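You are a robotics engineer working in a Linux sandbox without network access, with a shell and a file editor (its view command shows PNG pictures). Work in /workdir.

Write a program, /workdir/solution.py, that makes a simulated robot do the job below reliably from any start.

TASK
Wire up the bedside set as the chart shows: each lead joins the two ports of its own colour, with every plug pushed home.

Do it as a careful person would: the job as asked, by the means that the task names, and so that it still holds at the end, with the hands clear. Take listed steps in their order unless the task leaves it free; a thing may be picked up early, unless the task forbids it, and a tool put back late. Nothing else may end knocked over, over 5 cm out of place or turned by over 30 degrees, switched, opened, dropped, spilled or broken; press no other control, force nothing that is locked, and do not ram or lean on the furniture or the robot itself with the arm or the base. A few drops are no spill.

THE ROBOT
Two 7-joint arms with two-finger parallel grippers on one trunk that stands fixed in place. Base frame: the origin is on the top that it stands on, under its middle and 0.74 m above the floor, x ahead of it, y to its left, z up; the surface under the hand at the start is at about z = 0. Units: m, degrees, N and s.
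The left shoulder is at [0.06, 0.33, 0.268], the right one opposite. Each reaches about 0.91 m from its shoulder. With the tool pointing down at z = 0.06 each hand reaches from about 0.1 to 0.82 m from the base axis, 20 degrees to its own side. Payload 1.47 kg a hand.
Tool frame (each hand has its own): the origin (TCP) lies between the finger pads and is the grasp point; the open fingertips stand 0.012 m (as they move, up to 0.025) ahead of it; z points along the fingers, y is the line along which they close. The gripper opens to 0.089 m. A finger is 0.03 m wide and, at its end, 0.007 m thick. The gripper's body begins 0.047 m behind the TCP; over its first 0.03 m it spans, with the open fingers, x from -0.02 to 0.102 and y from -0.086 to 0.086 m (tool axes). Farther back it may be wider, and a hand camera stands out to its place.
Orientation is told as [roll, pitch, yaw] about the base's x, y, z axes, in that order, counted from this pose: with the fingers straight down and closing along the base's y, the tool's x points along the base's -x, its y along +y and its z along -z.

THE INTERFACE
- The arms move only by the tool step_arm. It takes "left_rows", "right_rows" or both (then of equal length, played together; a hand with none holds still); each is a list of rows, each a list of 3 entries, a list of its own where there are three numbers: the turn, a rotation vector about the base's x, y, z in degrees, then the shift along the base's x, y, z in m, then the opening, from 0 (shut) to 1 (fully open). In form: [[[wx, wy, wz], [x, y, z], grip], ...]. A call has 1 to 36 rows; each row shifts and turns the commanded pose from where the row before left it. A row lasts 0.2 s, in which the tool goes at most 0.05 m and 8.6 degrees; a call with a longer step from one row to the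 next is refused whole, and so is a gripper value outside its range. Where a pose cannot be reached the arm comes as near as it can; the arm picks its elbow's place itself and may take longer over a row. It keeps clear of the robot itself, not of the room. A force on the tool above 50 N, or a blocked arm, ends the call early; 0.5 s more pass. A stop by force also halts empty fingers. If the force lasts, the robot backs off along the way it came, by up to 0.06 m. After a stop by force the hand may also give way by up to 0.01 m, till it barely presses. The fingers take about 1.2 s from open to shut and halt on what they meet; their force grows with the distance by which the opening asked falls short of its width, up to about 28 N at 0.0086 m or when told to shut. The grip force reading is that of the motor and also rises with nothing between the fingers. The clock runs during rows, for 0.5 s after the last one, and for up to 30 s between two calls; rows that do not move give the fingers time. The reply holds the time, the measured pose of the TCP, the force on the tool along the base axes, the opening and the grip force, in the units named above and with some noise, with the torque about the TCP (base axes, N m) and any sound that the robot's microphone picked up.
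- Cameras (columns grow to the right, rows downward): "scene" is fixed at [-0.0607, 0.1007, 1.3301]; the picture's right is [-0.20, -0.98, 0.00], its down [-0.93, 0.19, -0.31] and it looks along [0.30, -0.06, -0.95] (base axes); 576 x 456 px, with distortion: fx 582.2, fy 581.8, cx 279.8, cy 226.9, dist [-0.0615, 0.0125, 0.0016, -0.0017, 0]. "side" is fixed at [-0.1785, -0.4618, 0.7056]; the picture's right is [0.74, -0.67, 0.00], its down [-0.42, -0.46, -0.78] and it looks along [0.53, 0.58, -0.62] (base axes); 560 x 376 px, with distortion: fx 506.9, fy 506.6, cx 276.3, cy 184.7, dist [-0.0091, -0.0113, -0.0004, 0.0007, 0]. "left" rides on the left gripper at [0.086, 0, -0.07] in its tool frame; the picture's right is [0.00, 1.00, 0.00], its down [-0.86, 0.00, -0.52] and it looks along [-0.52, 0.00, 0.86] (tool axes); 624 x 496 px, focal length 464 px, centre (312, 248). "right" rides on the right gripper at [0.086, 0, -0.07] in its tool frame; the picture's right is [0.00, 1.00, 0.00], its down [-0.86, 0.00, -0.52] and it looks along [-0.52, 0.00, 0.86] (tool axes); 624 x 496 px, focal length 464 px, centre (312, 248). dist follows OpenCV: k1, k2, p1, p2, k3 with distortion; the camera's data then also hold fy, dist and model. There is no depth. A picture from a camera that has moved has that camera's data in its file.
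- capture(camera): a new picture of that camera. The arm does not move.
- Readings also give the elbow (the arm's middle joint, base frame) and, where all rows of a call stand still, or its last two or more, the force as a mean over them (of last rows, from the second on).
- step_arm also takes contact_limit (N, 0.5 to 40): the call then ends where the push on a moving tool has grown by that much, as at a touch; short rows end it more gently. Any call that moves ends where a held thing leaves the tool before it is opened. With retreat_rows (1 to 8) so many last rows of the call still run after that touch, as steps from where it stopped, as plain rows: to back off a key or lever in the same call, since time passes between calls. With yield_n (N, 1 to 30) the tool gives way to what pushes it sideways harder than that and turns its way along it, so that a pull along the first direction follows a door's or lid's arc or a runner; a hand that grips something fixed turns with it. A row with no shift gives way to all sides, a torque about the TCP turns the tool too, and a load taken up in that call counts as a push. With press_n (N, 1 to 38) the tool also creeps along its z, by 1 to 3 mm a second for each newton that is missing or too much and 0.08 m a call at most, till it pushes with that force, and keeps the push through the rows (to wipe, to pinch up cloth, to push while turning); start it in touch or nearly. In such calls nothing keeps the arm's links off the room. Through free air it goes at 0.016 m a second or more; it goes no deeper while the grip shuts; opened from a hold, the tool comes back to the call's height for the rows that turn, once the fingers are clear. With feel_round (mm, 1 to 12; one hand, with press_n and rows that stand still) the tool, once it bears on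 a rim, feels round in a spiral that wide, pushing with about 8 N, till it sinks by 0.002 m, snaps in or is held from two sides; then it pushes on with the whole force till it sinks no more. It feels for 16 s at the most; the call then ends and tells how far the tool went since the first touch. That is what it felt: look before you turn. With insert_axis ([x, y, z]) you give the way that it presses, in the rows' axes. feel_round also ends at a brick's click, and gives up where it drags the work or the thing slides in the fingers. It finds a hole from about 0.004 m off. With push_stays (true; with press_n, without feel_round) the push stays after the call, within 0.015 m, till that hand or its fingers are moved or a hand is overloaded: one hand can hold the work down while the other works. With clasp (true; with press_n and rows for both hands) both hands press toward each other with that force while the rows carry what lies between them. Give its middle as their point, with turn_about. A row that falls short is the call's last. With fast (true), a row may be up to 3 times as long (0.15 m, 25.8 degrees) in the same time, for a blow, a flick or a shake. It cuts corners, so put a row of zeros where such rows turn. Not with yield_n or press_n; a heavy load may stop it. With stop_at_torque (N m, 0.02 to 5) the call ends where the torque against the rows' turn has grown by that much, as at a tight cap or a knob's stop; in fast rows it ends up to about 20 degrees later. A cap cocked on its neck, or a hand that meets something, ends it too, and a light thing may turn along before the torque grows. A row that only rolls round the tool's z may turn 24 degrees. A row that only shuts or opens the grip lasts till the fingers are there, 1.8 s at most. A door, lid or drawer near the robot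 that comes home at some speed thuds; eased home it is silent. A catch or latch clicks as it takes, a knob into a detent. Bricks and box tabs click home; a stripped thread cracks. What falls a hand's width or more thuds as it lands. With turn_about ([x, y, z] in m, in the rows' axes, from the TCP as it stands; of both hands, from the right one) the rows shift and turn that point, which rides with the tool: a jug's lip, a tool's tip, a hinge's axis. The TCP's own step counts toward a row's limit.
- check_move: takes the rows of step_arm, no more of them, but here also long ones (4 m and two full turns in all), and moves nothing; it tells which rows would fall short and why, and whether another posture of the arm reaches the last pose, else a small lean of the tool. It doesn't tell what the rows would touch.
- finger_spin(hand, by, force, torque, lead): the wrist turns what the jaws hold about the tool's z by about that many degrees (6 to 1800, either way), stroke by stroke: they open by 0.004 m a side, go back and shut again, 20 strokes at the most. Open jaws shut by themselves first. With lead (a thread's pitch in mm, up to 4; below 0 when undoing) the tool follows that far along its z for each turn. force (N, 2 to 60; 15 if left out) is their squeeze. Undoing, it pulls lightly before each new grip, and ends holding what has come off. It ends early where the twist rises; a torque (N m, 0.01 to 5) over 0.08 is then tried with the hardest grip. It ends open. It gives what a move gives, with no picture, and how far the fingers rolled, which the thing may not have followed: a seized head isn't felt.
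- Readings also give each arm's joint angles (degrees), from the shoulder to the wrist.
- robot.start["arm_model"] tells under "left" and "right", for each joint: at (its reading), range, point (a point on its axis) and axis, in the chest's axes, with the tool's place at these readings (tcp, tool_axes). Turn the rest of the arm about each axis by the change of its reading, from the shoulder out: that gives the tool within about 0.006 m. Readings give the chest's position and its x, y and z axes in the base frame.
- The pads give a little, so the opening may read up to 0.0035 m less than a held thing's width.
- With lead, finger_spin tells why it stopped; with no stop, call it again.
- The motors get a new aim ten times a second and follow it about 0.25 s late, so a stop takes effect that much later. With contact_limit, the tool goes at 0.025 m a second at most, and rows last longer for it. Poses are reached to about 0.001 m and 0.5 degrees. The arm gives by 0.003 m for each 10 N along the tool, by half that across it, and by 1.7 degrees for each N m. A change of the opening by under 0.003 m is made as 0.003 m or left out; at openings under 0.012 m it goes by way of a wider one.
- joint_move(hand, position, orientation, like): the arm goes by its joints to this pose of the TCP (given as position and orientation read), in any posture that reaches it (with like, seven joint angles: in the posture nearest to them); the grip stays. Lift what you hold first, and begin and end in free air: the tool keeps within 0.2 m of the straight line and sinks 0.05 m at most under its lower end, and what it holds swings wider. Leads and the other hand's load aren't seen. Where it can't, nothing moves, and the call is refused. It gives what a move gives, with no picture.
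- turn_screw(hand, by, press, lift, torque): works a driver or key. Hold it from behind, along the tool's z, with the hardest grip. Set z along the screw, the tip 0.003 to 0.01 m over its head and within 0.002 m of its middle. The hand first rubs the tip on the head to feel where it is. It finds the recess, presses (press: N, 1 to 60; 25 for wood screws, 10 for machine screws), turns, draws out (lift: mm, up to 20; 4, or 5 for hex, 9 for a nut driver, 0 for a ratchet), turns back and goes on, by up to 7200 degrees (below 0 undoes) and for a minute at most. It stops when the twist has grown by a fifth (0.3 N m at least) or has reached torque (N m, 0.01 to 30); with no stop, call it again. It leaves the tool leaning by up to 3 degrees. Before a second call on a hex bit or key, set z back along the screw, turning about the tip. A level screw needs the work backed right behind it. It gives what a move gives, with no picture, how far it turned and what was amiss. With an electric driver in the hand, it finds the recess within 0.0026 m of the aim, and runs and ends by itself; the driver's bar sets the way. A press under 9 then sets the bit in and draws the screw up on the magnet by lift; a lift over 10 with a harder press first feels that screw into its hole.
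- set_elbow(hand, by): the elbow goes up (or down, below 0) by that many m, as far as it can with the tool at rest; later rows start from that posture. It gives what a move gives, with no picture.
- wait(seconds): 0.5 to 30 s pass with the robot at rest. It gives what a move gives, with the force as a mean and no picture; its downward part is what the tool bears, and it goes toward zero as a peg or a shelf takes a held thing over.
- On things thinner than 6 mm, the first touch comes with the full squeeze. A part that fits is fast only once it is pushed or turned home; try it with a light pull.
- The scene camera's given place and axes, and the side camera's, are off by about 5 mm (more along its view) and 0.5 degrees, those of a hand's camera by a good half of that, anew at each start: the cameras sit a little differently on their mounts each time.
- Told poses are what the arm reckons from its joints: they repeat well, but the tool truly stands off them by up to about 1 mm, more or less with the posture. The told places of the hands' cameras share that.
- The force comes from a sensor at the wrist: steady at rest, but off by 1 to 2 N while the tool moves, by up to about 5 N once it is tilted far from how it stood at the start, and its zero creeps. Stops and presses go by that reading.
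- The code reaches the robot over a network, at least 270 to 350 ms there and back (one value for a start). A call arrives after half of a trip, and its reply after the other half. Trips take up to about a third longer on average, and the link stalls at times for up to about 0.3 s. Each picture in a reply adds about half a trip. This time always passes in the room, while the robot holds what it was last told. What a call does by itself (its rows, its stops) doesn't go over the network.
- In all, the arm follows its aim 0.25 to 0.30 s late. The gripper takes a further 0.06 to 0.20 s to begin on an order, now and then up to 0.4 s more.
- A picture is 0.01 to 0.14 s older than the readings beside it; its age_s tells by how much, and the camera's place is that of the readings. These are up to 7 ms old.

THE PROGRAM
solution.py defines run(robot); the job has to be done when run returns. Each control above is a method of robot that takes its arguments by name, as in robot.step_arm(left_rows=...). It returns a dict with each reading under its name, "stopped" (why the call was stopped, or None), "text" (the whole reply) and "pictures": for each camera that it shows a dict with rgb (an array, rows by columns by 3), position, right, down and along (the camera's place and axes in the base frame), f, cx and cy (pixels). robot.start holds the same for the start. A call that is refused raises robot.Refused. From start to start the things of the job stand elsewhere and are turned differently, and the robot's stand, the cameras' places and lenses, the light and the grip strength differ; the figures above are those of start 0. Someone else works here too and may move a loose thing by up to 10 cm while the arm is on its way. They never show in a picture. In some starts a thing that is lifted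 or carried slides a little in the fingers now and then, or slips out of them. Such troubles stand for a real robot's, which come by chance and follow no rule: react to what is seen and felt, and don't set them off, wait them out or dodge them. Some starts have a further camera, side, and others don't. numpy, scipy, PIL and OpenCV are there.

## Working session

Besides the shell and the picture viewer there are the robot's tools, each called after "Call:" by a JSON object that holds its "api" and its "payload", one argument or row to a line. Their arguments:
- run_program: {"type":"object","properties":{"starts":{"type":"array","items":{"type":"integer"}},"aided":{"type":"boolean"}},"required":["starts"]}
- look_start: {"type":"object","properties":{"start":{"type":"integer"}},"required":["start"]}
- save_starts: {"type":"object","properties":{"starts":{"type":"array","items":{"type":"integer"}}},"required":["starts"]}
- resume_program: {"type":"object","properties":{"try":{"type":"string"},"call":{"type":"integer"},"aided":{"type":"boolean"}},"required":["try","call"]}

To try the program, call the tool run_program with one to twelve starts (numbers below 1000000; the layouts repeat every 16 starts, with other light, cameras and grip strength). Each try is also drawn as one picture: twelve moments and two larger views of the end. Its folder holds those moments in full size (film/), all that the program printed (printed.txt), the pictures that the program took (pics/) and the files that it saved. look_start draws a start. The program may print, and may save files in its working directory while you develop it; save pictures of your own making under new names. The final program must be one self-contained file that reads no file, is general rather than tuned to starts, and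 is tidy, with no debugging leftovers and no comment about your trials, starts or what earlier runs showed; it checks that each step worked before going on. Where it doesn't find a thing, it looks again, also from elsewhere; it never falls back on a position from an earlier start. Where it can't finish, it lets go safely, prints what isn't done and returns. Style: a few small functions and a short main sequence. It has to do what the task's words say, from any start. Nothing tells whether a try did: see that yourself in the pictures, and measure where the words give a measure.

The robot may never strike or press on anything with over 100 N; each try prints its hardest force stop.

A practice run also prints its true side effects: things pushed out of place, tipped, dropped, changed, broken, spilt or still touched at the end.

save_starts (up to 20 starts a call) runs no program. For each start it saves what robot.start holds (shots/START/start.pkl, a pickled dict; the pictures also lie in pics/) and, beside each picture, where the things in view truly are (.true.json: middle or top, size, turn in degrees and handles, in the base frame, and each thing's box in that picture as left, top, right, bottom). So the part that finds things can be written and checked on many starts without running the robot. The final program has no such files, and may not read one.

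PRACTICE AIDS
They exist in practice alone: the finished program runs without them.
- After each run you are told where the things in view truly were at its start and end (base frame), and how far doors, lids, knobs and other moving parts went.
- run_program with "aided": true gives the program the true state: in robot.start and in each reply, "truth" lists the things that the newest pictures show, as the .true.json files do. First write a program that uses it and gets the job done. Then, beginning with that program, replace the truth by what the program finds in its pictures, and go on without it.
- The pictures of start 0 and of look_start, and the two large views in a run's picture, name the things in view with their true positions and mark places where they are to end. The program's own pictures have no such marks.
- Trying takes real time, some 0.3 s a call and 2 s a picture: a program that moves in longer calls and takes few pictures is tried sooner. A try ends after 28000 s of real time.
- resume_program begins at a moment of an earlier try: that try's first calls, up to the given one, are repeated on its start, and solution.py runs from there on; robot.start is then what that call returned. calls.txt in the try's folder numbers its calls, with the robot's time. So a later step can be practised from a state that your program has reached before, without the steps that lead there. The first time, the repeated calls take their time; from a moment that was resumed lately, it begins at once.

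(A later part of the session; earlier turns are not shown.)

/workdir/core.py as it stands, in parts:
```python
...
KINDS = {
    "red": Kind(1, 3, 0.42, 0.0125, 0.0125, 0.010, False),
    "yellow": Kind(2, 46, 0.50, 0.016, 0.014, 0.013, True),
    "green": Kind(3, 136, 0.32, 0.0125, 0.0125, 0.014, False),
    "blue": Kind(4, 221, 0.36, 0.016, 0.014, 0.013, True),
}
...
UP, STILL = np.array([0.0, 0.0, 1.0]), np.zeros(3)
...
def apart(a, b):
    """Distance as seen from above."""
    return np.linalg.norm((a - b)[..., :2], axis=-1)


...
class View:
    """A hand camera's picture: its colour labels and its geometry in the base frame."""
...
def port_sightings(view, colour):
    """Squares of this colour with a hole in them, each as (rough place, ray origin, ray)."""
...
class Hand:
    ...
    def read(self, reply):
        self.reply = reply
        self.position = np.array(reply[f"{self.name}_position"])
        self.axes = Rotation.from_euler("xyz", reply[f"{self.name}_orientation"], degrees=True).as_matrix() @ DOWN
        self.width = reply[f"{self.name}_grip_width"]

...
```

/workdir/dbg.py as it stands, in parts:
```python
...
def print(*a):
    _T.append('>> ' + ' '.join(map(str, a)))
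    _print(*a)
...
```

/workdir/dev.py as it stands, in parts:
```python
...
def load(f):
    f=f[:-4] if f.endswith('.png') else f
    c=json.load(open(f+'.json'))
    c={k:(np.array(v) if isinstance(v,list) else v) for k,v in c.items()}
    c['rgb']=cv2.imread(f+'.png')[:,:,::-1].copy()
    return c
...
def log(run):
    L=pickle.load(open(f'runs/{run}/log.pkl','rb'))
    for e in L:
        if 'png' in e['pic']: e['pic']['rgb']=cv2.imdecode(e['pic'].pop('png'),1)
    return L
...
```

Call:
{"api": "run_program", "payload": {
  "starts": [102,104,105,108,109,110,113,114,127,123]
}}

```text
start 102: the program ran to its end; ended at 1735 s after 814 calls; force stops 0; side effects: none; picture: runs/027_start102/film.png
truly, at the start (base frame, m): blue lead middle [0.205, 0.139, 0.002]; blue plug middle [0.32, 0.295, 0.007], turned -105.0 degrees; blue plug middle [0.313, -0.024, 0.007], turned -91.0 degrees; yellow lead middle [0.306, 0.06, 0.003]; yellow plug middle [0.344, 0.148, 0.007], turned -72.0 degrees; yellow plug middle [0.399, 0.037, 0.007], turned -56.0 degrees; green lead middle [0.243, -0.206, 0.005]; green plug middle [0.289, -0.126, 0.007], turned -78.0 degrees; green plug middle [0.333, -0.232, 0.006], turned -59.0 degrees; red lead middle [0.262, -0.227, 0.002]; red plug middle [0.372, -0.115, 0.006], turned -94.0 degrees; red plug middle [0.364, -0.35, 0.006], turned -83.0 degrees; cordless handset middle [0.503, 0.362, 0.078], turned -90.0 degrees; wiring chart middle [0.707, -0.057, 0.15], turned -93.0 degrees
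truly, at the end (base frame, m): blue lead middle [0.298, 0.136, 0.014]; blue plug middle [0.415, 0.295, 0.036], turned -90.0 degrees; blue plug middle [0.416, -0.01, 0.036], turned -90.0 degrees; yellow lead middle [0.34, 0.101, 0.027]; yellow plug middle [0.415, 0.16, 0.036], turned -90.0 degrees; yellow plug middle [0.415, 0.04, 0.036], turned -90.0 degrees; green lead middle [0.34, -0.168, 0.027]; green plug middle [0.416, -0.11, 0.036], turned -90.0 degrees; green plug middle [0.416, -0.225, 0.036], turned -90.0 degrees; red lead middle [0.306, -0.165, 0.015]; red plug middle [0.414, -0.06, 0.036], turned -90.0 degrees; red plug middle [0.414, -0.28, 0.036], turned -90.0 degrees; cordless handset middle [0.503, 0.362, 0.078], turned -90.0 degrees
A yellow plug looks short of home and is pushed again.
A yellow plug looks short of home and is pushed again.
A yellow plug looks short of home and is pushed again.
A yellow plug looks short of home and is pushed again.
A green plug slipped out of the fingers.
A yellow plug looks short of home and is pushed again.
A yellow plug looks short of home and is pushed again.
A yellow plug looks short of home and is pushed again.
A yellow plug looks short of home and is pushed again.
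A yellow plug looks short of home and is pushed again.
A yellow plug looks short of home and is pushed again.
A yellow plug looks short of home and is pushed again.
A yellow plug looks short of home and is pushed again.
A yellow plug looks short of home and is pushed again.
A yellow plug looks short of home and is pushed again.
A yellow plug looks short of home and is pushed again.
A yellow plug looks short of home and is pushed again.
A yellow plug looks short of home and is pushed again.
A yellow plug looks short of home and is pushed again.
A yellow plug looks short of home and is pushed again.
A yellow plug looks short of home and is pushed again.
A yellow plug looks short of home and is pushed again.
A yellow plug looks short of home and is pushed again.
A yellow plug looks short of home and is pushed again.
A yellow plug looks short of home and is pushed again.
A yellow plug looks short of home and is pushed again.
A yellow plug looks short of home and is pushed again.
A yellow plug looks short of home and is pushed again.
A yellow plug looks short of home and is pushed again.
A yellow plug looks short of home and is pushed again.
A yellow plug looks short of home and is pushed again.
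A yellow plug looks short of home and is pushed again.
Not done: the yellow port at y = 0.04 is loose.

start 104: the program ran to its end; ended at 494 s after 260 calls; force stops 0; side effects: none; picture: runs/027_start104/film.png
truly, at the start (base frame, m): blue lead middle [0.201, 0.151, 0.002]; blue plug middle [0.328, 0.298, 0.007], turned -110.0 degrees; blue plug middle [0.296, -0.02, 0.007], turned -96.0 degrees; yellow lead middle [0.234, 0.065, 0.003]; yellow plug middle [0.28, 0.149, 0.007], turned -77.0 degrees; yellow plug middle [0.324, 0.033, 0.007], turned -61.0 degrees; green lead middle [0.319, -0.142, 0.003]; green plug middle [0.403, -0.1, 0.006], turned -111.0 degrees; green plug middle [0.377, -0.216, 0.006], turned -94.0 degrees; red lead middle [0.215, -0.193, 0.002]; red plug middle [0.325, -0.08, 0.006], turned -93.0 degrees; red plug middle [0.313, -0.316, 0.006], turned -79.0 degrees; cordless handset middle [0.503, 0.362, 0.078], turned -90.0 degrees; wiring chart middle [0.644, -0.091, 0.15], turned -84.0 degrees
truly, at the end (base frame, m): blue lead middle [0.298, 0.136, 0.014]; blue plug middle [0.415, 0.295, 0.036], turned -90.0 degrees; blue plug middle [0.416, -0.01, 0.036], turned -90.0 degrees; yellow lead middle [0.34, 0.101, 0.026]; yellow plug middle [0.415, 0.16, 0.036], turned -90.0 degrees; yellow plug middle [0.416, 0.04, 0.036], turned -90.0 degrees; green lead middle [0.34, -0.168, 0.028]; green plug middle [0.416, -0.11, 0.036], turned -90.0 degrees; green plug middle [0.416, -0.225, 0.036], turned -90.0 degrees; red lead middle [0.306, -0.161, 0.015]; red plug middle [0.414, -0.06, 0.036], turned -90.0 degrees; red plug middle [0.414, -0.28, 0.036], turned -90.0 degrees; cordless handset middle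 [0.503, 0.362, 0.078], turned -90.0 degrees
All plugs are home.

start 105: the program ran to its end; ended at 538 s after 282 calls; force stops 0; side effects: none; picture: runs/027_start105/film.png
truly, at the start (base frame, m): blue lead middle [0.203, 0.148, 0.002]; blue plug middle [0.32, 0.304, 0.007], turned -106.0 degrees; blue plug middle [0.31, -0.016, 0.007], turned -92.0 degrees; yellow lead middle [0.291, 0.117, 0.003]; yellow plug middle [0.341, 0.198, 0.007], turned -80.0 degrees; yellow plug middle [0.38, 0.081, 0.007], turned -64.0 degrees; green lead middle [0.3, -0.138, 0.003]; green plug middle [0.394, -0.126, 0.006], turned -130.0 degrees; green plug middle [0.331, -0.227, 0.006], turned -114.0 degrees; red lead middle [0.213, -0.22, 0.002]; red plug middle [0.265, -0.071, 0.006], turned -68.0 degrees; red plug middle [0.355, -0.289, 0.006], turned -54.0 degrees; cordless handset middle [0.503, 0.362, 0.078], turned -90.0 degrees; wiring chart middle [0.727, -0.067, 0.15], turned -91.0 degrees
truly, at the end (base frame, m): blue lead middle [0.299, 0.133, 0.013]; blue plug middle [0.415, 0.295, 0.036], turned -90.0 degrees; blue plug middle [0.416, -0.01, 0.036], turned -90.0 degrees; yellow lead middle [0.34, 0.1, 0.026]; yellow plug middle [0.416, 0.16, 0.036], turned -90.0 degrees; yellow plug middle [0.416, 0.04, 0.036], turned -90.0 degrees; green lead middle [0.34, -0.169, 0.025]; green plug middle [0.416, -0.11, 0.036], turned -90.0 degrees; green plug middle [0.416, -0.225, 0.036], turned -90.0 degrees; red lead middle [0.306, -0.165, 0.015]; red plug middle [0.414, -0.06, 0.036], turned -90.0 degrees; red plug middle [0.414, -0.28, 0.036], turned -89.0 degrees; cordless handset middle [0.503, 0.362, 0.078], turned -90.0 degrees
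A red plug slipped out of the fingers.
All plugs are home.

start 108: the program ran to its end; ended at 581 s after 304 calls; force stops 0; side effects: none; picture: runs/027_start108/film.png
truly, at the start (base frame, m): blue lead middle [0.257, 0.133, 0.002]; blue plug middle [0.353, 0.301, 0.007], turned -99.0 degrees; blue plug middle [0.383, -0.018, 0.007], turned -86.0 degrees; yellow lead middle [0.258, 0.093, 0.003]; yellow plug middle [0.333, 0.152, 0.007], turned -100.0 degrees; yellow plug middle [0.329, 0.029, 0.007], turned -84.0 degrees; green lead middle [0.237, -0.18, 0.003]; green plug middle [0.294, -0.105, 0.006], turned -84.0 degrees; green plug middle [0.323, -0.22, 0.006], turned -68.0 degrees; red lead middle [0.253, -0.119, 0.002]; red plug middle [0.406, -0.075, 0.006], turned -122.0 degrees; red plug middle [0.278, -0.274, 0.006], turned -109.0 degrees; wiring chart middle [0.686, -0.082, 0.15], turned -90.0 degrees; cordless handset middle [0.503, 0.362, 0.078], turned -90.0 degrees
truly, at the end (base frame, m): blue lead middle [0.298, 0.135, 0.014]; blue plug middle [0.415, 0.295, 0.036], turned -90.0 degrees; blue plug middle [0.416, -0.01, 0.036], turned -90.0 degrees; yellow lead middle [0.34, 0.101, 0.026]; yellow plug middle [0.415, 0.16, 0.036], turned -90.0 degrees; yellow plug middle [0.416, 0.04, 0.036], turned -90.0 degrees; green lead middle [0.34, -0.168, 0.028]; green plug middle [0.416, -0.11, 0.036], turned -90.0 degrees; green plug middle [0.416, -0.225, 0.036], turned -90.0 degrees; red lead middle [0.306, -0.162, 0.015]; red plug middle [0.414, -0.06, 0.036], turned -91.0 degrees; red plug middle [0.414, -0.28, 0.036], turned -90.0 degrees; cordless handset middle [0.503, 0.362, 0.078], turned -90.0 degrees
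All plugs are home.

start 109: the program ran to its end; ended at 544 s after 283 calls; force stops 0; side effects: none; picture: runs/027_start109/film.png
truly, at the start (base frame, m): blue lead middle [0.137, 0.125, 0.002]; blue plug middle [0.297, 0.236, 0.007], turned -124.0 degrees; blue plug middle [0.185, -0.064, 0.007], turned -110.0 degrees; yellow lead middle [0.291, 0.114, 0.003]; yellow plug middle [0.387, 0.121, 0.007], turned -134.0 degrees; yellow plug middle [0.314, 0.021, 0.007], turned -118.0 degrees; green lead middle [0.269, -0.182, 0.003]; green plug middle [0.325, -0.106, 0.006], turned -84.0 degrees; green plug middle [0.354, -0.221, 0.006], turned -68.0 degrees; red lead middle [0.225, -0.174, 0.002]; red plug middle [0.263, -0.055, 0.006], turned -78.0 degrees; red plug middle [0.313, -0.285, 0.006], turned -64.0 degrees; wiring chart middle [0.63, 0.052, 0.15], turned -98.0 degrees; cordless handset middle [0.503, 0.362, 0.078], turned -90.0 degrees
truly, at the end (base frame, m): blue lead middle [0.298, 0.136, 0.014]; blue plug middle [0.416, 0.295, 0.036], turned -90.0 degrees; blue plug middle [0.416, -0.01, 0.036], turned -90.0 degrees; yellow lead middle [0.34, 0.1, 0.027]; yellow plug middle [0.415, 0.16, 0.036], turned -90.0 degrees; yellow plug middle [0.415, 0.04, 0.036], turned -90.0 degrees; green lead middle [0.34, -0.169, 0.026]; green plug middle [0.416, -0.11, 0.036], turned -90.0 degrees; green plug middle [0.416, -0.225, 0.036], turned -90.0 degrees; red lead middle [0.358, -0.157, 0.016]; red plug middle [0.414, -0.06, 0.036], turned -89.0 degrees; red plug middle [0.414, -0.28, 0.036], turned -90.0 degrees; cordless handset middle [0.503, 0.362, 0.078], turned -90.0 degrees
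All plugs are home.

start 110: the program ran to its end; ended at 538 s after 284 calls; force stops 0; side effects: none; picture: runs/027_start110/film.png
truly, at the start (base frame, m): blue lead middle [0.166, 0.129, 0.002]; blue plug middle [0.269, 0.294, 0.007], turned -101.0 degrees; blue plug middle [0.285, -0.026, 0.007], turned -87.0 degrees; yellow lead middle [0.316, 0.076, 0.003]; yellow plug middle [0.401, 0.121, 0.007], turned -110.0 degrees; yellow plug middle [0.375, 0.0, 0.007], turned -94.0 degrees; green lead middle [0.276, -0.156, 0.003]; green plug middle [0.364, -0.123, 0.006], turned -117.0 degrees; green plug middle [0.327, -0.236, 0.006], turned -101.0 degrees; red lead middle [0.247, -0.177, 0.002]; red plug middle [0.352, -0.059, 0.006], turned -90.0 degrees; red plug middle [0.352, -0.295, 0.006], turned -76.0 degrees; wiring chart middle [0.606, -0.051, 0.15], turned -89.0 degrees; cordless handset middle [0.503, 0.362, 0.078], turned -90.0 degrees
truly, at the end (base frame, m): blue lead middle [0.299, 0.133, 0.014]; blue plug middle [0.416, 0.295, 0.036], turned -90.0 degrees; blue plug middle [0.415, -0.01, 0.036], turned -90.0 degrees; yellow lead middle [0.34, 0.1, 0.026]; yellow plug middle [0.416, 0.16, 0.036], turned -90.0 degrees; yellow plug middle [0.416, 0.04, 0.036], turned -90.0 degrees; green lead middle [0.339, -0.167, 0.032]; green plug middle [0.416, -0.11, 0.036], turned -90.0 degrees; green plug middle [0.416, -0.225, 0.036], turned -90.0 degrees; red lead middle [0.306, -0.165, 0.015]; red plug middle [0.414, -0.06, 0.036], turned -89.0 degrees; red plug middle [0.414, -0.28, 0.036], turned -90.0 degrees; cordless handset middle [0.503, 0.362, 0.078], turned -90.0 degrees
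All plugs are home.

start 113: the program ran to its end; ended at 784 s after 394 calls; force stops 0; side effects: none; picture: runs/027_start113/film.png
truly, at the start (base frame, m): blue lead middle [0.215, 0.133, 0.002]; blue plug middle [0.302, 0.307, 0.007], turned -96.0 degrees; blue plug middle [0.348, -0.01, 0.007], turned -82.0 degrees; yellow lead middle [0.287, 0.162, 0.003]; yellow plug middle [0.382, 0.176, 0.007], turned -130.0 degrees; yellow plug middle [0.317, 0.071, 0.007], turned -114.0 degrees; green lead middle [0.247, -0.224, 0.004]; green plug middle [0.279, -0.138, 0.006], turned -66.0 degrees; green plug middle [0.338, -0.226, 0.006], turned -44.0 degrees; red lead middle [0.29, -0.243, 0.002]; red plug middle [0.413, -0.145, 0.006], turned -101.0 degrees; red plug middle [0.373, -0.377, 0.006], turned -86.0 degrees; cordless handset middle [0.503, 0.362, 0.078], turned -90.0 degrees; wiring chart middle [0.679, -0.052, 0.15], turned -81.0 degrees
truly, at the end (base frame, m): blue lead middle [0.299, 0.134, 0.014]; blue plug middle [0.415, 0.295, 0.036], turned -90.0 degrees; blue plug middle [0.415, -0.01, 0.036], turned -90.0 degrees; yellow lead middle [0.34, 0.1, 0.026]; yellow plug middle [0.415, 0.16, 0.036], turned -90.0 degrees; yellow plug middle [0.416, 0.04, 0.036], turned -90.0 degrees; green lead middle [0.342, -0.17, 0.021]; green plug middle [0.416, -0.11, 0.036], turned -90.0 degrees; green plug middle [0.416, -0.225, 0.036], turned -90.0 degrees; red lead middle [0.319, -0.141, 0.016]; red plug middle [0.414, -0.06, 0.036], turned -89.0 degrees; red plug middle [0.414, -0.28, 0.036], turned -89.0 degrees; cordless handset middle [0.503, 0.362, 0.078], turned -90.0 degrees
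All plugs are home.

start 114: the program ran to its end; ended at 542 s after 282 calls; force stops 0; side effects: none; picture: runs/027_start114/film.png
truly, at the start (base frame, m): blue lead middle [0.261, 0.136, 0.002]; blue plug middle [0.374, 0.294, 0.007], turned -104.0 degrees; blue plug middle [0.372, -0.026, 0.007], turned -90.0 degrees; yellow lead middle [0.268, 0.137, 0.003]; yellow plug middle [0.357, 0.172, 0.007], turned -117.0 degrees; yellow plug middle [0.318, 0.055, 0.007], turned -101.0 degrees; green lead middle [0.305, -0.207, 0.003]; green plug middle [0.346, -0.122, 0.006], turned -73.0 degrees; green plug middle [0.397, -0.23, 0.006], turned -57.0 degrees; red lead middle [0.353, -0.277, 0.003]; red plug middle [0.463, -0.163, 0.006], turned -93.0 degrees; red plug middle [0.452, -0.399, 0.006], turned -79.0 degrees; cordless handset middle [0.503, 0.362, 0.078], turned -90.0 degrees; wiring chart middle [0.664, -0.01, 0.15], turned -102.0 degrees
truly, at the end (base frame, m): blue lead middle [0.298, 0.135, 0.014]; blue plug middle [0.415, 0.295, 0.036], turned -90.0 degrees; blue plug middle [0.416, -0.01, 0.036], turned -90.0 degrees; yellow lead middle [0.34, 0.101, 0.027]; yellow plug middle [0.415, 0.16, 0.036], turned -90.0 degrees; yellow plug middle [0.416, 0.04, 0.036], turned -90.0 degrees; green lead middle [0.34, -0.169, 0.026]; green plug middle [0.416, -0.11, 0.036], turned -90.0 degrees; green plug middle [0.416, -0.225, 0.036], turned -90.0 degrees; red lead middle [0.306, -0.165, 0.015]; red plug middle [0.414, -0.06, 0.036], turned -89.0 degrees; red plug middle [0.414, -0.28, 0.036], turned -89.0 degrees; cordless handset middle [0.503, 0.362, 0.078], turned -90.0 degrees
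All plugs are home.

start 127: the program ran to its end; ended at 839 s after 408 calls; force stops 0; side effects: none; picture: runs/027_start127/film.png
truly, at the start (base frame, m): blue lead middle [0.188, 0.158, 0.002]; blue plug middle [0.341, 0.278, 0.007], turned -121.0 degrees; blue plug middle [0.247, -0.028, 0.007], turned -107.0 degrees; yellow lead middle [0.286, 0.135, 0.003]; yellow plug middle [0.369, 0.183, 0.007], turned -108.0 degrees; yellow plug middle [0.347, 0.061, 0.007], turned -92.0 degrees; green lead middle [0.296, -0.197, 0.004]; green plug middle [0.352, -0.139, 0.006], turned -93.0 degrees; green plug middle [0.38, -0.21, 0.006], turned -52.0 degrees; red lead middle [0.305, -0.267, 0.002]; red plug middle [0.404, -0.142, 0.006], turned -82.0 degrees; red plug middle [0.417, -0.378, 0.006], turned -74.0 degrees; cordless handset middle [0.503, 0.362, 0.078], turned -90.0 degrees; wiring chart middle [0.671, 0.023, 0.15], turned -91.0 degrees
truly, at the end (base frame, m): blue lead middle [0.298, 0.136, 0.014]; blue plug middle [0.415, 0.295, 0.036], turned -90.0 degrees; blue plug middle [0.416, -0.01, 0.036], turned -90.0 degrees; yellow lead middle [0.34, 0.101, 0.026]; yellow plug middle [0.415, 0.16, 0.036], turned -90.0 degrees; yellow plug middle [0.416, 0.04, 0.036], turned -90.0 degrees; green lead middle [0.34, -0.164, 0.029]; green plug middle [0.416, -0.11, 0.036], turned -90.0 degrees; green plug middle [0.415, -0.225, 0.036], turned -90.0 degrees; red lead middle [0.323, -0.138, 0.02]; red plug middle [0.414, -0.06, 0.036], turned -90.0 degrees; red plug middle [0.414, -0.28, 0.035], turned -90.0 degrees; cordless handset middle [0.503, 0.362, 0.078], turned -90.0 degrees
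A green plug could not be gripped.
A green plug could not be gripped.
A green plug slipped out of the fingers.
All plugs are home.

start 123: the program ran to its end; ended at 702 s after 349 calls; force stops 0; side effects: none; picture: runs/027_start123/film.png
truly, at the start (base frame, m): blue lead middle [0.187, 0.239, 0.003]; blue plug middle [0.296, 0.402, 0.007], turned -103.0 degrees; blue plug middle [0.299, 0.07, 0.008], turned -96.0 degrees; yellow lead middle [0.264, 0.253, 0.003]; yellow plug middle [0.346, 0.303, 0.007], turned -107.0 degrees; yellow plug middle [0.327, 0.181, 0.007], turned -91.0 degrees; green lead middle [0.251, -0.06, 0.004]; green plug middle [0.337, -0.022, 0.006], turned -113.0 degrees; green plug middle [0.306, -0.136, 0.006], turned -97.0 degrees; red lead middle [0.286, -0.021, 0.002]; red plug middle [0.373, 0.111, 0.006], turned -82.0 degrees; red plug middle [0.406, -0.122, 0.006], turned -68.0 degrees; wiring chart middle [0.624, 0.205, 0.15], turned -97.0 degrees; cordless handset middle [0.503, 0.462, 0.078], turned -90.0 degrees
truly, at the end (base frame, m): blue lead middle [0.298, 0.236, 0.014]; blue plug middle [0.415, 0.395, 0.036], turned -90.0 degrees; blue plug middle [0.416, 0.09, 0.036], turned -90.0 degrees; yellow lead middle [0.34, 0.201, 0.026]; yellow plug middle [0.415, 0.26, 0.036], turned -90.0 degrees; yellow plug middle [0.415, 0.14, 0.036], turned -90.0 degrees; green lead middle [0.339, -0.068, 0.032]; green plug middle [0.416, -0.01, 0.036], turned -90.0 degrees; green plug middle [0.416, -0.125, 0.036], turned -89.0 degrees; red lead middle [0.309, -0.057, 0.015]; red plug middle [0.414, 0.04, 0.036], turned -90.0 degrees; red plug middle [0.414, -0.18, 0.036], turned -90.0 degrees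; cordless handset middle [0.503, 0.462, 0.078], turned -90.0 degrees
All plugs are home.
```

```bash
cd /workdir && n=$(grep -n 'short of home' runs/027_start102/trace.txt | head -1 | cut -d: -f1); sed -n "$((n-26)),$((n+50))p" runs/027_start102/trace.txt | cut -c1-300
```

```text
## aim_again Grasp(left insert [0.3918,0.0323] h33 sk-8 le-8 cost0.4 end[0.4087,0.0416] h0)
26 t=39 l step_ grip<take [0.3837,0.0308,0.16] [0.,-8.2,26.] F[-0.1,0.5,0.] w0.0289 elb0.299 j4=132 j7=-102  
27 t=40 l joint take<work_on [0.3891,0.0308,0.1598] [0.1,-8.2,24.9] F[-0.2,0.6,0.] w0.0289 elb0.297 j4=132 j7=-103 dq6 
29 t=43 l step_ take<work_on [0.3887,0.0314,0.082] [0.1,-8.2,24.9] F[0.6,0.3,-0.1] w0.0289 elb0.272 j4=136 j7=-98  
30 t=46 l step_ feel_down<take [0.3891,0.0312,0.0352] [0.1,-8.2,24.9] F[0.4,0.5,0.] w0.0289 elb0.249 j4=136 j7=-95  
31 t=48 l step_ feel_down<take [0.3892,0.031,0.0268] [0.1,-8.2,24.9] F[-0.2,0.6,0.5] w0.0289 elb0.245 j4=136 j7=-94  ["stopped in row 6 (left hand): the force on the tool changed by as much as was asked; the commanded pose now lies on the row's line, as far along as the tool got"]
32 t=49 l step_ take<work_on [0.3892,0.0313,0.0277] [0.,-8.2,24.9] F[-0.2,0.5,0.] w0.0289 elb0.245 j4=136 j7=-94  
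33 t=50 l step_ grip<take [0.3892,0.0313,0.0276] [0.,-8.2,24.9] F[-0.1,0.5,0.3] w0.016 elb0.245 j4=136 j7=-94  
## take True
34 t=54 l step_ lift<deliver [0.3838,0.0308,0.0774] [0.,-8.2,24.9] F[0.4,0.4,-0.5] w0.016 elb0.269 j4=136 j7=-98  
35 t=55 l step_ bring_to_port<deliver [0.3689,0.031,0.0769] [0.,-8.2,24.9] F[0.2,-0.1,-0.3] w0.016 elb0.273 j4=139 j7=-96  
36 t=57 l step_ bring_to_port<deliver [0.3689,0.0415,0.0777] [-0.1,-7.8,0.1] F[-0.1,0.1,-0.4] w0.016 elb0.284 j4=143 j7=-125  
## inhand yellow -0.0009
38 t=59 l step_ bring_to_port<deliver [0.3866,0.0419,0.0527] [0.,-7.7,0.2] F[0.,0.4,0.] w0.016 elb0.268 j4=141 j7=-124  
## bring_to_port True
39 t=61 l step_ push_home<deliver [0.3914,0.0416,0.0522] [0.,-7.7,0.2] F[-0.2,0.1,-0.3] w0.016 elb0.267 j4=140 j7=-125  ["stopped in row 4 (left hand): the force on the tool changed by as much as was asked; the commanded pose now lies on the row's line, as far along as the tool got"]
40 t=67 l step_ push_home<deliver [0.4052,0.0406,0.0571] [0.6,-6.2,-0.6] F[-0.8,-0.1,-0.1] w0.016 elb0.266 j4=136 j7=-129  ['the left tool went since the first touch: [0.0136, -0.0008, 0.0046]', 'heard: snap', 'stopped in row 10 (left hand): it sank and bears again, or is held from two sides; the co
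41 t=68 l step_ grip<withdraw [0.4053,0.0406,0.057] [0.6,-6.2,-0.6] F[0.2,0.,-0.1] w0.0289 elb0.266 j4=136 j7=-129  
42 t=71 l step_ withdraw<work_on [0.4027,0.0405,0.0968] [0.5,-6.2,-0.6] F[0.6,0.4,-0.1] w0.0289 elb0.281 j4=136 j7=-132  
43 t=74 l step_ withdraw<work_on [0.3918,0.0407,0.1598] [0.5,-6.2,-0.6] F[0.2,0.3,-0.2] w0.0289 elb0.303 j4=134 j7=-134  
44 t=76 l step_ grip<withdraw [0.3919,0.0408,0.1595] [0.5,-6.2,-0.6] F[0.2,0.2,-0.1] w0.0884 elb0.303 j4=134 j7=-134  
45 t=78 l joint inspect<work_on [0.3976,0.0413,0.1598] [-0.1,18.1,0.1] F[0.2,0.2,-0.3] w0.0884 elb0.266 j4=114 j7=-150 dq2 
## inspect -0.0031
>> pick yellow left insert held=True: loose
47 t=79 l joint inspect<push_again [0.3976,0.0415,0.1598] [-0.1,18.1,0.1] F[0.2,0.2,-0.3] w0.0884 elb0.266 j4=114 j7=-150 dq2 
## inspect -0.0031
>> A yellow plug looks short of home and is pushed again.
49 t=82 l step_ grip<push_again [0.3977,0.0415,0.1597] [-0.1,18.1,0.1] F[0.,0.2,-0.2] w0.0248 elb0.266 j4=114 j7=-150  
50 t=84 l joint push_again<wire_up [0.4046,0.0418,0.16] [0.1,-7.9,0.] F[1.,0.4,-0.3] w0.0248 elb0.304 j4=134 j7=-133 dq5 
51 t=89 l step_ push_again<wire_up [0.4046,0.042,0.0522] [-0.1,-8.,0.] F[0.1,-0.1,0.3] w0.0248 elb0.262 j4=138 j7=-127  
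52 t=91 l step_ grip<push_again [0.4047,0.0409,0.052] [-0.2,-8.,-0.1] F[0.3,-2.8,0.5] w0.016 elb0.262 j4=138 j7=-127  
53 t=95 l step_ press_on<push_again [0.4061,0.0409,0.053] [-0.3,-4.4,-0.3] F[-20.9,-0.2,0.4] w0.016 elb0.262 j4=136 j7=-134  
54 t=97 l step_ grip<withdraw [0.4059,0.0409,0.053] [-0.4,-4.4,-0.3] F[0.1,0.2,-0.2] w0.0248 elb0.262 j4=136 j7=-134  
55 t=98 l step_ withdraw<push_again [0.4108,0.0406,0.0659] [-0.5,-5.1,0.1] F[-1.1,-0.1,0.5] w0.0248 elb0.267 j4=135 j7=-133  ["stopped in row 1 (left hand): the force on the tool changed by as much as was asked; the commanded pose now lies on the row's line, as far along as the tool got"]
56 t=103 l step_ withdraw<push_again [0.4005,0.0414,0.1593] [-0.5,-5.2,0.1] F[0.,0.1,-0.6] w0.0248 elb0.301 j4=132 j7=-136  
57 t=105 l step_ grip<withdraw [0.4005,0.0414,0.1591] [-0.5,-5.1,0.1] F[-0.1,0.2,-0.6] w0.0887 elb0.301 j4=132 j7=-136  
58 t=106 l joint inspect<push_again [0.3977,0.0414,0.1598] [0.,18.1,0.1] F[0.1,-0.4,-0.6] w0.0887 elb0.266 j4=114 j7=-150 dq2 
## inspect -0.0032
60 t=108 l joint inspect<push_again [0.3975,0.0413,0.1598] [-0.1,18.1,0.] F[-0.1,0.1,-0.3] w0.0887 elb0.266 j4=114 j7=-150 dq2 
## inspect -0.0031
>> A yellow plug looks short of home and is pushed again.
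62 t=111 l step_ grip<push_again [0.3975,0.0413,0.1597] [-0.1,18.1,0.] F[-0.1,0.1,-0.2] w0.0252 elb0.266 j4=114 j7=-150  
63 t=112 l joint push_again<wire_up [0.4044,0.0413,0.1601] [0.,-7.8,0.] F[0.,-0.2,-0.4] w0.0252 elb0.304 j4=134 j7=-133 dq5 
64 t=118 l step_ push_again<wire_up [0.4047,0.0418,0.0523] [-0.1,-8.,0.2] F[0.3,0.3,0.] w0.0252 elb0.262 j4=138 j7=-127  
65 t=120 l step_ grip<push_again [0.4043,0.0406,0.052] [-0.2,-8.,0.] F[-0.3,-2.3,0.1] w0.016 elb0.262 j4=138 j7=-127  
66 t=123 l step_ press_on<push_again [0.4062,0.0405,0.0527] [0.7,-4.6,-0.2] F[-21.5,-0.7,1.3] w0.016 elb0.260 j4=135 j7=-132  
67 t=126 l step_ take_back<push_again [0.4019,0.041,0.0539] [-0.2,-5.6,0.5] F[-3.8,-0.2,1.9] w0.016 elb0.263 j4=137 j7=-130  ["stopped in row 7 (left hand): the force on the tool changed by as much as was asked; the commanded pose now lies on the row's line, as far along as the tool got"]
68 t=128 l step_ grip<withdraw [0.4019,0.041,0.0539] [-0.3,-5.6,0.5] F[0.1,0.3,-0.4] w0.0248 elb0.263 j4=137 j7=-130  
69 t=130 l step_ withdraw<push_again [0.4005,0.0411,0.0931] [-0.3,-5.6,0.5] F[0.1,0.6,-0.3] w0.0248 elb0.280 j4=136 j7=-132  
70 t=134 l step_ withdraw<push_again [0.3909,0.0408,0.1596] [-0.4,-5.6,0.5] F[0.4,0.1,-0.3] w0.0248 elb0.305 j4=134 j7=-134  
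71 t=136 l step_ grip<withdraw [0.3909,0.0412,0.1587] [-0.3,-5.6,0.5] F[0.3,0.2,-0.3] w0.0887 elb0.305 j4=134 j7=-134  
72 t=137 l joint inspect<push_again [0.3981,0.0412,0.1598] [0.,17.9,0.1] F[0.1,0.1,0.] w0.0887 elb0.266 j4=114 j7=-150 dq3 
## inspect -0.0062
74 t=139 l joint inspect<push_again [0.398,0.0414,0.1598] [0.,17.9,0.2] F[0.1,0.2,0.2] w0.0887 elb0.267 j4=114 j7=-150 dq3 
## inspect -0.0062
>> A yellow plug looks short of home and is pushed again.
76 t=142 l step_ grip<push_again [0.398,0.0414,0.1597] [0.,17.9,0.2] F[0.1,0.1,0.1] w0.0252 elb0.267 j4=114 j7=-150  
77 t=143 l joint push_again<wire_up [0.4013,0.0412,0.1602] [0.2,-8.1,0.1] F[0.2,0.1,0.2] w0.0252 elb0.305 j4=134 j7=-132 dq5 
78 t=149 l step_ push_again<wire_up [0.4012,0.0413,0.052] [0.2,-8.1,0.1] F[0.4,0.3,-0.2] w0.0252 elb0.262 j4=139 j7=-126  
79 t=150 l step_ grip<push_again [0.4011,0.041,0.052] [0.2,-8.1,0.] F[-0.2,-1.7,-0.1] w0.016 elb0.262 j4=139 j7=-126  
80 t=154 l step_ press_on<push_again [0.4063,0.0404,0.0522] [0.6,-4.6,-0.1] F[-21.3,-0.7,1.2] w0.016 elb0.260 j4=135 j7=-132  
81 t=156 l step_ grip<withdraw [0.4062,0.0405,0.0521] [0.6,-4.6,-0.1] F[0.3,0.2,0.2] w0.0248 elb0.260 j4=135 j7=-132  
82 t=158 l step_ withdraw<push_again [0.4107,0.0405,0.0644] [0.1,-5.8,0.5] F[-2.5,0.2,1.2] w0.0248 elb0.265 j4=136 j7=-131  ["stopped in row 1 (left hand): the force on the tool changed by as much as was asked; the commanded pose now lies on the row's line, as far along as the tool got"]
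83 t=159 l step_ withdraw<push_again [0.3991,0.0412,0.0657] [0.1,-6.,0.6] F[0.4,0.1,0.3] w0.0248 elb0.269 j4=138 j7=-130  
84 t=164 l step_ withdraw<push_again [0.3916,0.0415,0.1627] [0.,-6.,0.6] F[0.,0.4,-0.1] w0.0248 elb0.306 j4=134 j7=-133  
85 t=165 l step_ withdraw<push_again [0.3824,0.0412,0.1599] [0.1,-6.,0.6] F[0.2,0.1,0.1] w0.0248 elb0.308 j4=135 j7=-132  
86 t=168 l step_ grip<withdraw [0.3824,0.0412,0.16] [0.1,-6.,0.6] F[0.2,0.2,0.1] w0.0887 elb0.308 j4=135 j7=-132  
87 t=169 l joint inspect<push_again [0.3975,0.0411,0.1603] [0.2,17.9,0.2] F[0.3,-0.1,-0.2] w0.0887 elb0.267 j4=114 j7=-150 dq3 
## inspect -0.003
89 t=171 l joint inspect<push_again [0.3974,0.0412,0.1603] [0.2,17.9,0.2] F[0.2,0.1,0.] w0.0887 elb0.267 j4=114 j7=-150 dq3 
## inspect -0.003
>> A yellow plug looks short of home and is pushed again.
91 t=173 l step_ grip<push_again [0.3974,0.0412,0.1602] [0.2,17.9,0.2] F[0.3,-0.1,-0.1] w0.0245 elb0.267 j4=114 j7=-150  
92 t=175 l joint push_again<wire_up [0.4051,0.0417,0.1603] [0.1,-8.1,0.2] F[0.6,0.4,-0.3] w0.0245 elb0.304 j4=134 j7=-132 dq5 
93 t=180 l step_ push_again<wire_up [0.4042,0.0416,0.052] [0.1,-8.1,0.1] F[0.3,0.,0.2] w0.0245 elb0.261 j4=138 j7=-126  
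94 t=182 l step_ grip<push_again [0.404,0.0408,0.052] [0.,-8.1,0.] F[-0.3,-2.3,0.4] w0.016 elb0.261 j4=138 j7=-127  
95 t=186 l step_ press_on<push_again [0.4066,0.0408,0.0524] [0.,-4.1,-0.4] F[-21.4,0.7,3.1] w0.016 elb0.261 j4=135 j7=-134  
```

```bash
cd /workdir && head -14 runs/027_start102/trace.txt | grep '^##' | cut -c1-500; grep '^## inspect' runs/027_start102/trace.txt | awk '{printf "%s ", $3}'; echo; python3 - <<'E'
import glob,re,numpy as np
# port errors over all runs with traces
T={'red':[-0.06,-0.28],'yellow':[0.16,0.04],'green':[-0.11,-0.225],'blue':[0.295,-0.01]}
rows=[]
for d in sorted(glob.glob('runs/02[3-7]_*')):
    try: t=open(d+'/trace.txt').read()
    except: continue
    n=int(d.split('start')[1])%16; off=np.array([-0.05,-0.05,0]) if n==7 else np.array([0,0.1,0]) if n in(10,11) else np.zeros(3)
    l=[x for x in t.split('\n') if x.startswith('## find_ports')]
    if not l: continue
    E=[]
    for c,p in re.findall(r'Port\((\w+) \[([^\]]+)\]',l[0]):
        p=np.array([float(x) for x in p.split(',')])-off
        y=min(T[c],key=lambda y:abs(y-p[1])); E.append((p-[0.4285,y,0.036])*1000)
    E=np.array(E); sh=re.findall(r'## shift \w+ (\S+)',t)
    if np.abs(E).max()>1.5: print(d,np.abs(E).max(0).round(1),sh)
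    rows.append(np.abs(E).max(0))
print(len(rows),np.median(rows,0))
E
```

```text
## shift left [-0.0003,-0.0044,-0.0037]
## shift right [0.0028,0.0004,-0.0011]
## find_ports [Port(red [0.4298,-0.0604,0.0346] 0.1) Port(red [0.4274,-0.2803,0.0374] 0.1) Port(yellow [0.4277,0.1599,0.0354] 0.1) Port(yellow [0.4326,0.0416,0.0329] 0.1) Port(green [0.429,-0.1104,0.0355] 0.1) Port(green [0.428,-0.2255,0.0371] 0.1) Port(blue [0.4285,-0.0102,0.0352] 0.1) Port(blue [0.426,0.2943,0.0362] 0.1)]
-0.0031 -0.0031 -0.0032 -0.0031 -0.0062 -0.0062 -0.003 -0.003 None 0.0006 -0.0034 None 0.0023 0.0015 0.002 0.0014 0.0006 0.0011 -0.0031 -0.0031 -0.0031 -0.0052 -0.0052 -0.003 -0.003 -0.0067 -0.0069 -0.0031 -0.0031 -0.0051 -0.0051 -0.0036 -0.0035 -0.0041 -0.0044 -0.003 -0.003 -0.0041 -0.0041 -0.0031 -0.003 -0.0057 -0.0056 -0.0031 -0.0031 -0.0064 -0.0064 -0.0031 -0.003 -0.0056 -0.0056 -0.0031 -0.0031 -0.0055 -0.0055 -0.0032 -0.0032 -0.0051 -0.0051 -0.0031 -0.0031 -0.0054 -0.0054 -0.0037 -0.0036 -0.0057 -0.0057 -0.0031 -0.0031 -0.0054 -0.0054 -0.0032 
runs/023_start67 [3.9 1.5 2.9] ['[-0.0018,0.0038,0.0006]', '[-0.0002,0.0009,0.0007]']
runs/023_start68 [1.7 0.5 0.9] ['[-0.0046,-0.0003,-0.0032]', '[0.0024,0.0014,-0.0001]']
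runs/023_start71 [1.7 0.4 1.2] ['[-0.0019,-0.0007,0.0011]', '[0.0021,0.0028,-0.0042]']
runs/023_start79 [3.3 0.6 3.3] ['[0.0006,0.0018,-0.0012]', '[0.,0.0003,-0.0034]']
runs/025_start69 [1.6 0.4 1. ] ['[-0.002,0.0004,0.0004]', '[0.0002,-0.001,-0.001]']
runs/025_start70 [1.1 0.7 1.9] ['[-0.0018,-0.0015,0.0018]', '[-0.0004,0.0032,0.0024]']
runs/025_start72 [1.6 1.1 1.4] ['[-0.,0.0037,-0.0006]', '[-0.0011,0.0028,-0.0041]']
runs/025_start73 [2.4 1.  0.9] ['[0.0012,-0.0003,-0.0005]', '[0.0013,0.002,0.0025]']
runs/025_start76 [3.1 0.5 1.3] ['[0.0002,0.0027,-0.0025]', '[0.0004,0.0011,-0.0074]']
runs/025_start77 [2.8 0.8 1. ] ['[-0.0007,0.0022,-0.0006]', '[0.0024,0.0014,0.0017]']
runs/025_start78 [3.3 1.6 1.8] ['[0.0008,0.0016,0.0013]', '[-0.0039,-0.0004,0.0066]']
runs/025_start84 [3.  1.3 1.9] ['[-0.0004,0.0018,0.0013]', '[0.0007,-0.0013,-0.0004]']
runs/025_start91 [3.3 1.3 0.9] ['[0.0021,-0.0006,0.0002]', '[-0.0011,0.0019,-0.0041]']
runs/026_start100 [3.  1.  2.2] ['[-0.0015,0.0021,0.0041]', '[-0.001,0.0006,-0.0043]']
runs/026_start103 [1.9 0.6 0.6] ['[-0.0012,0.0021,0.0035]', '[-0.0012,0.002,-0.0007]']
runs/026_start106 [1.4 1.6 1.4] ['[-0.0006,0.0039,0.0015]', '[-0.0002,0.0034,-0.0047]']
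runs/026_start107 [1.2 0.5 2.2] ['[0.,-0.0033,-0.0007]', '[-0.0004,-0.0011,0.0006]']
runs/026_start96 [2.8 0.9 1. ] ['[-0.0015,-0.0012,-0.0032]', '[0.0011,-0.0003,0.007]']
runs/026_start97 [1.7 0.6 1. ] ['[-0.0002,0.002,0.0073]', '[-0.,0.0025,-0.0029]']
runs/026_start98 [2.4 1.6 1.8] ['[-0.0065,0.0035,-0.0024]', '[-0.0014,0.0015,0.0004]']
runs/026_start99 [4.1 1.  2.1] ['[0.0029,0.0002,-0.0013]', '[0.0016,0.0004,0.0035]']
runs/027_start102 [4.1 1.6 3.1] ['[-0.0003,-0.0044,-0.0037]', '[0.0028,0.0004,-0.0011]']
runs/027_start104 [2.2 0.7 2.2] ['[0.0009,0.0012,-0.0087]', '[-0.0006,0.0018,0.0031]']
runs/027_start105 [3.7 0.8 1.6] ['[-0.0035,0.0014,-0.0021]', '[-0.003,-0.0008,-0.0007]']
runs/027_start109 [2.3 0.9 0.8] ['[-0.0005,0.0037,0.007]', '[0.0021,0.0004,0.0093]']
runs/027_start110 [2.8 0.7 1.3] ['[0.0008,0.0013,-0.0088]', '[-0.0034,0.0005,0.0033]']
runs/027_start113 [2.5 0.8 1.7] ['[0.0027,0.0008,-0.002]', '[0.0026,-0.0022,0.0008]']
runs/027_start114 [1.3 0.5 1.7] ['[-0.0007,0.003,0.0005]', '[0.0032,0.0007,0.0002]']
runs/027_start123 [2.5 1.3 2.9] ['[-0.0031,-0.0013,-0.0049]', '[-0.0017,0.0006,0.0064]']
37 [2.2 0.8 1.3]
```

```bash
cd /workdir && python3 - <<'E'
import glob,re
n=0;m=0
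for d in sorted(glob.glob('runs/02[3-7]_*')):
    try: T=open(d+'/trace.txt').read().split('\n')
    except: continue
    snap=False
    for l in T:
        if l.startswith('## next_pick'): snap=False
        if 'snap' in l: snap=True
        if l.startswith('>>') and re.search(r'insert.*home$',l) and 'short' not in l:
            n+=1
            if not snap: m+=1; print(d,l)
print(n,m)
E
cat > t_ports.py <<'E'
import glob,re,pickle,os
from dev import *; from core import *
T={'red':[-0.06,-0.28],'yellow':[0.16,0.04],'green':[-0.11,-0.225],'blue':[0.295,-0.01]}
if not os.path.exists('sight.pkl'):
    D={}
    for d in sorted(glob.glob('runs/02[5-7]_*')):
        t=open(d+'/trace.txt').read(); run=d[5:]
        sh={h:np.array(eval(v)) for h,v in re.findall(r'## shift (\w+) (\S+)',t)}
        L=[e for e in log(run) if 'survey' in e['tag']]
        V=[(e['hand'],View(e['pic'],sh[e['hand']])) for e in L]
        D[run]={c:[(h,)+s for h,v in V for s in port_sightings(v,c)] for c in KINDS}
    pickle.dump(D,open('sight.pkl','wb'))
D=pickle.load(open('sight.pkl','rb'))
def solve(g,z=None,w=0):
    A=[np.eye(3)-np.outer(s[3],s[3]) for s in g]; M=sum(A)+w*np.outer(UP,UP); b=sum(a@s[2] for a,s in zip(A,g))+(w*z*UP if w else 0)
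    return np.linalg.solve(M,b)
R={}
for run,S in D.items():
    n=int(run.split('start')[1])%16; off=np.array([-0.05,-0.05,0]) if n==7 else np.array([0,0.1,0]) if n in(10,11) else np.zeros(3)
    G=[];P=[]
    for c in KINDS:
        for y in T[c]:
            p=off+[0.4285,y,0.036]; P.append(p); G.append([s for s in S[c] if apart(s[1],p)<0.015])
    P=np.array(P); a=np.array([solve(g) for g in G]); zm=np.median(a[:,2])
    b=np.array([solve(g,zm,100) for g in G]); c=np.array([solve(g,0.036,100) for g in G]); d=np.array([solve(g,zm,1) for g in G]); e=np.array([solve(g,0.036,0.5) for g in G])
    f=b.copy(); f[:,0]=np.polyval(np.polyfit(b[:,1],b[:,0],1),b[:,1])
    for k,v in dict(now=a,median=b,const=c,softmed=d,softconst=e,medline=f).items(): R.setdefault(k,[]).append((v-P)*1000)
for k,v in R.items():
    v=np.vstack(v); print(k,'mean',v.mean(0).round(2),'std',v.std(0).round(2),'max',np.abs(v).max(0).round(1))
E
python3 t_ports.py
```

```text
285 0
now mean [-0.87  0.03  0.26] std [1.17 0.56 0.94] max [4.1 1.7 3.1]
median mean [-0.84  0.01  0.24] std [0.94 0.67 0.71] max [3.8 2.3 1.6]
const mean [-0.59  0.    0.  ] std [1.  0.6 0. ] max [3.8 2.2 0. ]
softmed mean [-0.85  0.01  0.25] std [0.95 0.64 0.71] max [3.7 2.2 2. ]
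softconst mean [-0.72  0.01  0.12] std [0.95 0.58 0.41] max [3.6 1.9 1.5]
medline mean [-0.84  0.01  0.24] std [0.9  0.67 0.71] max [4.1 2.3 1.6]
```

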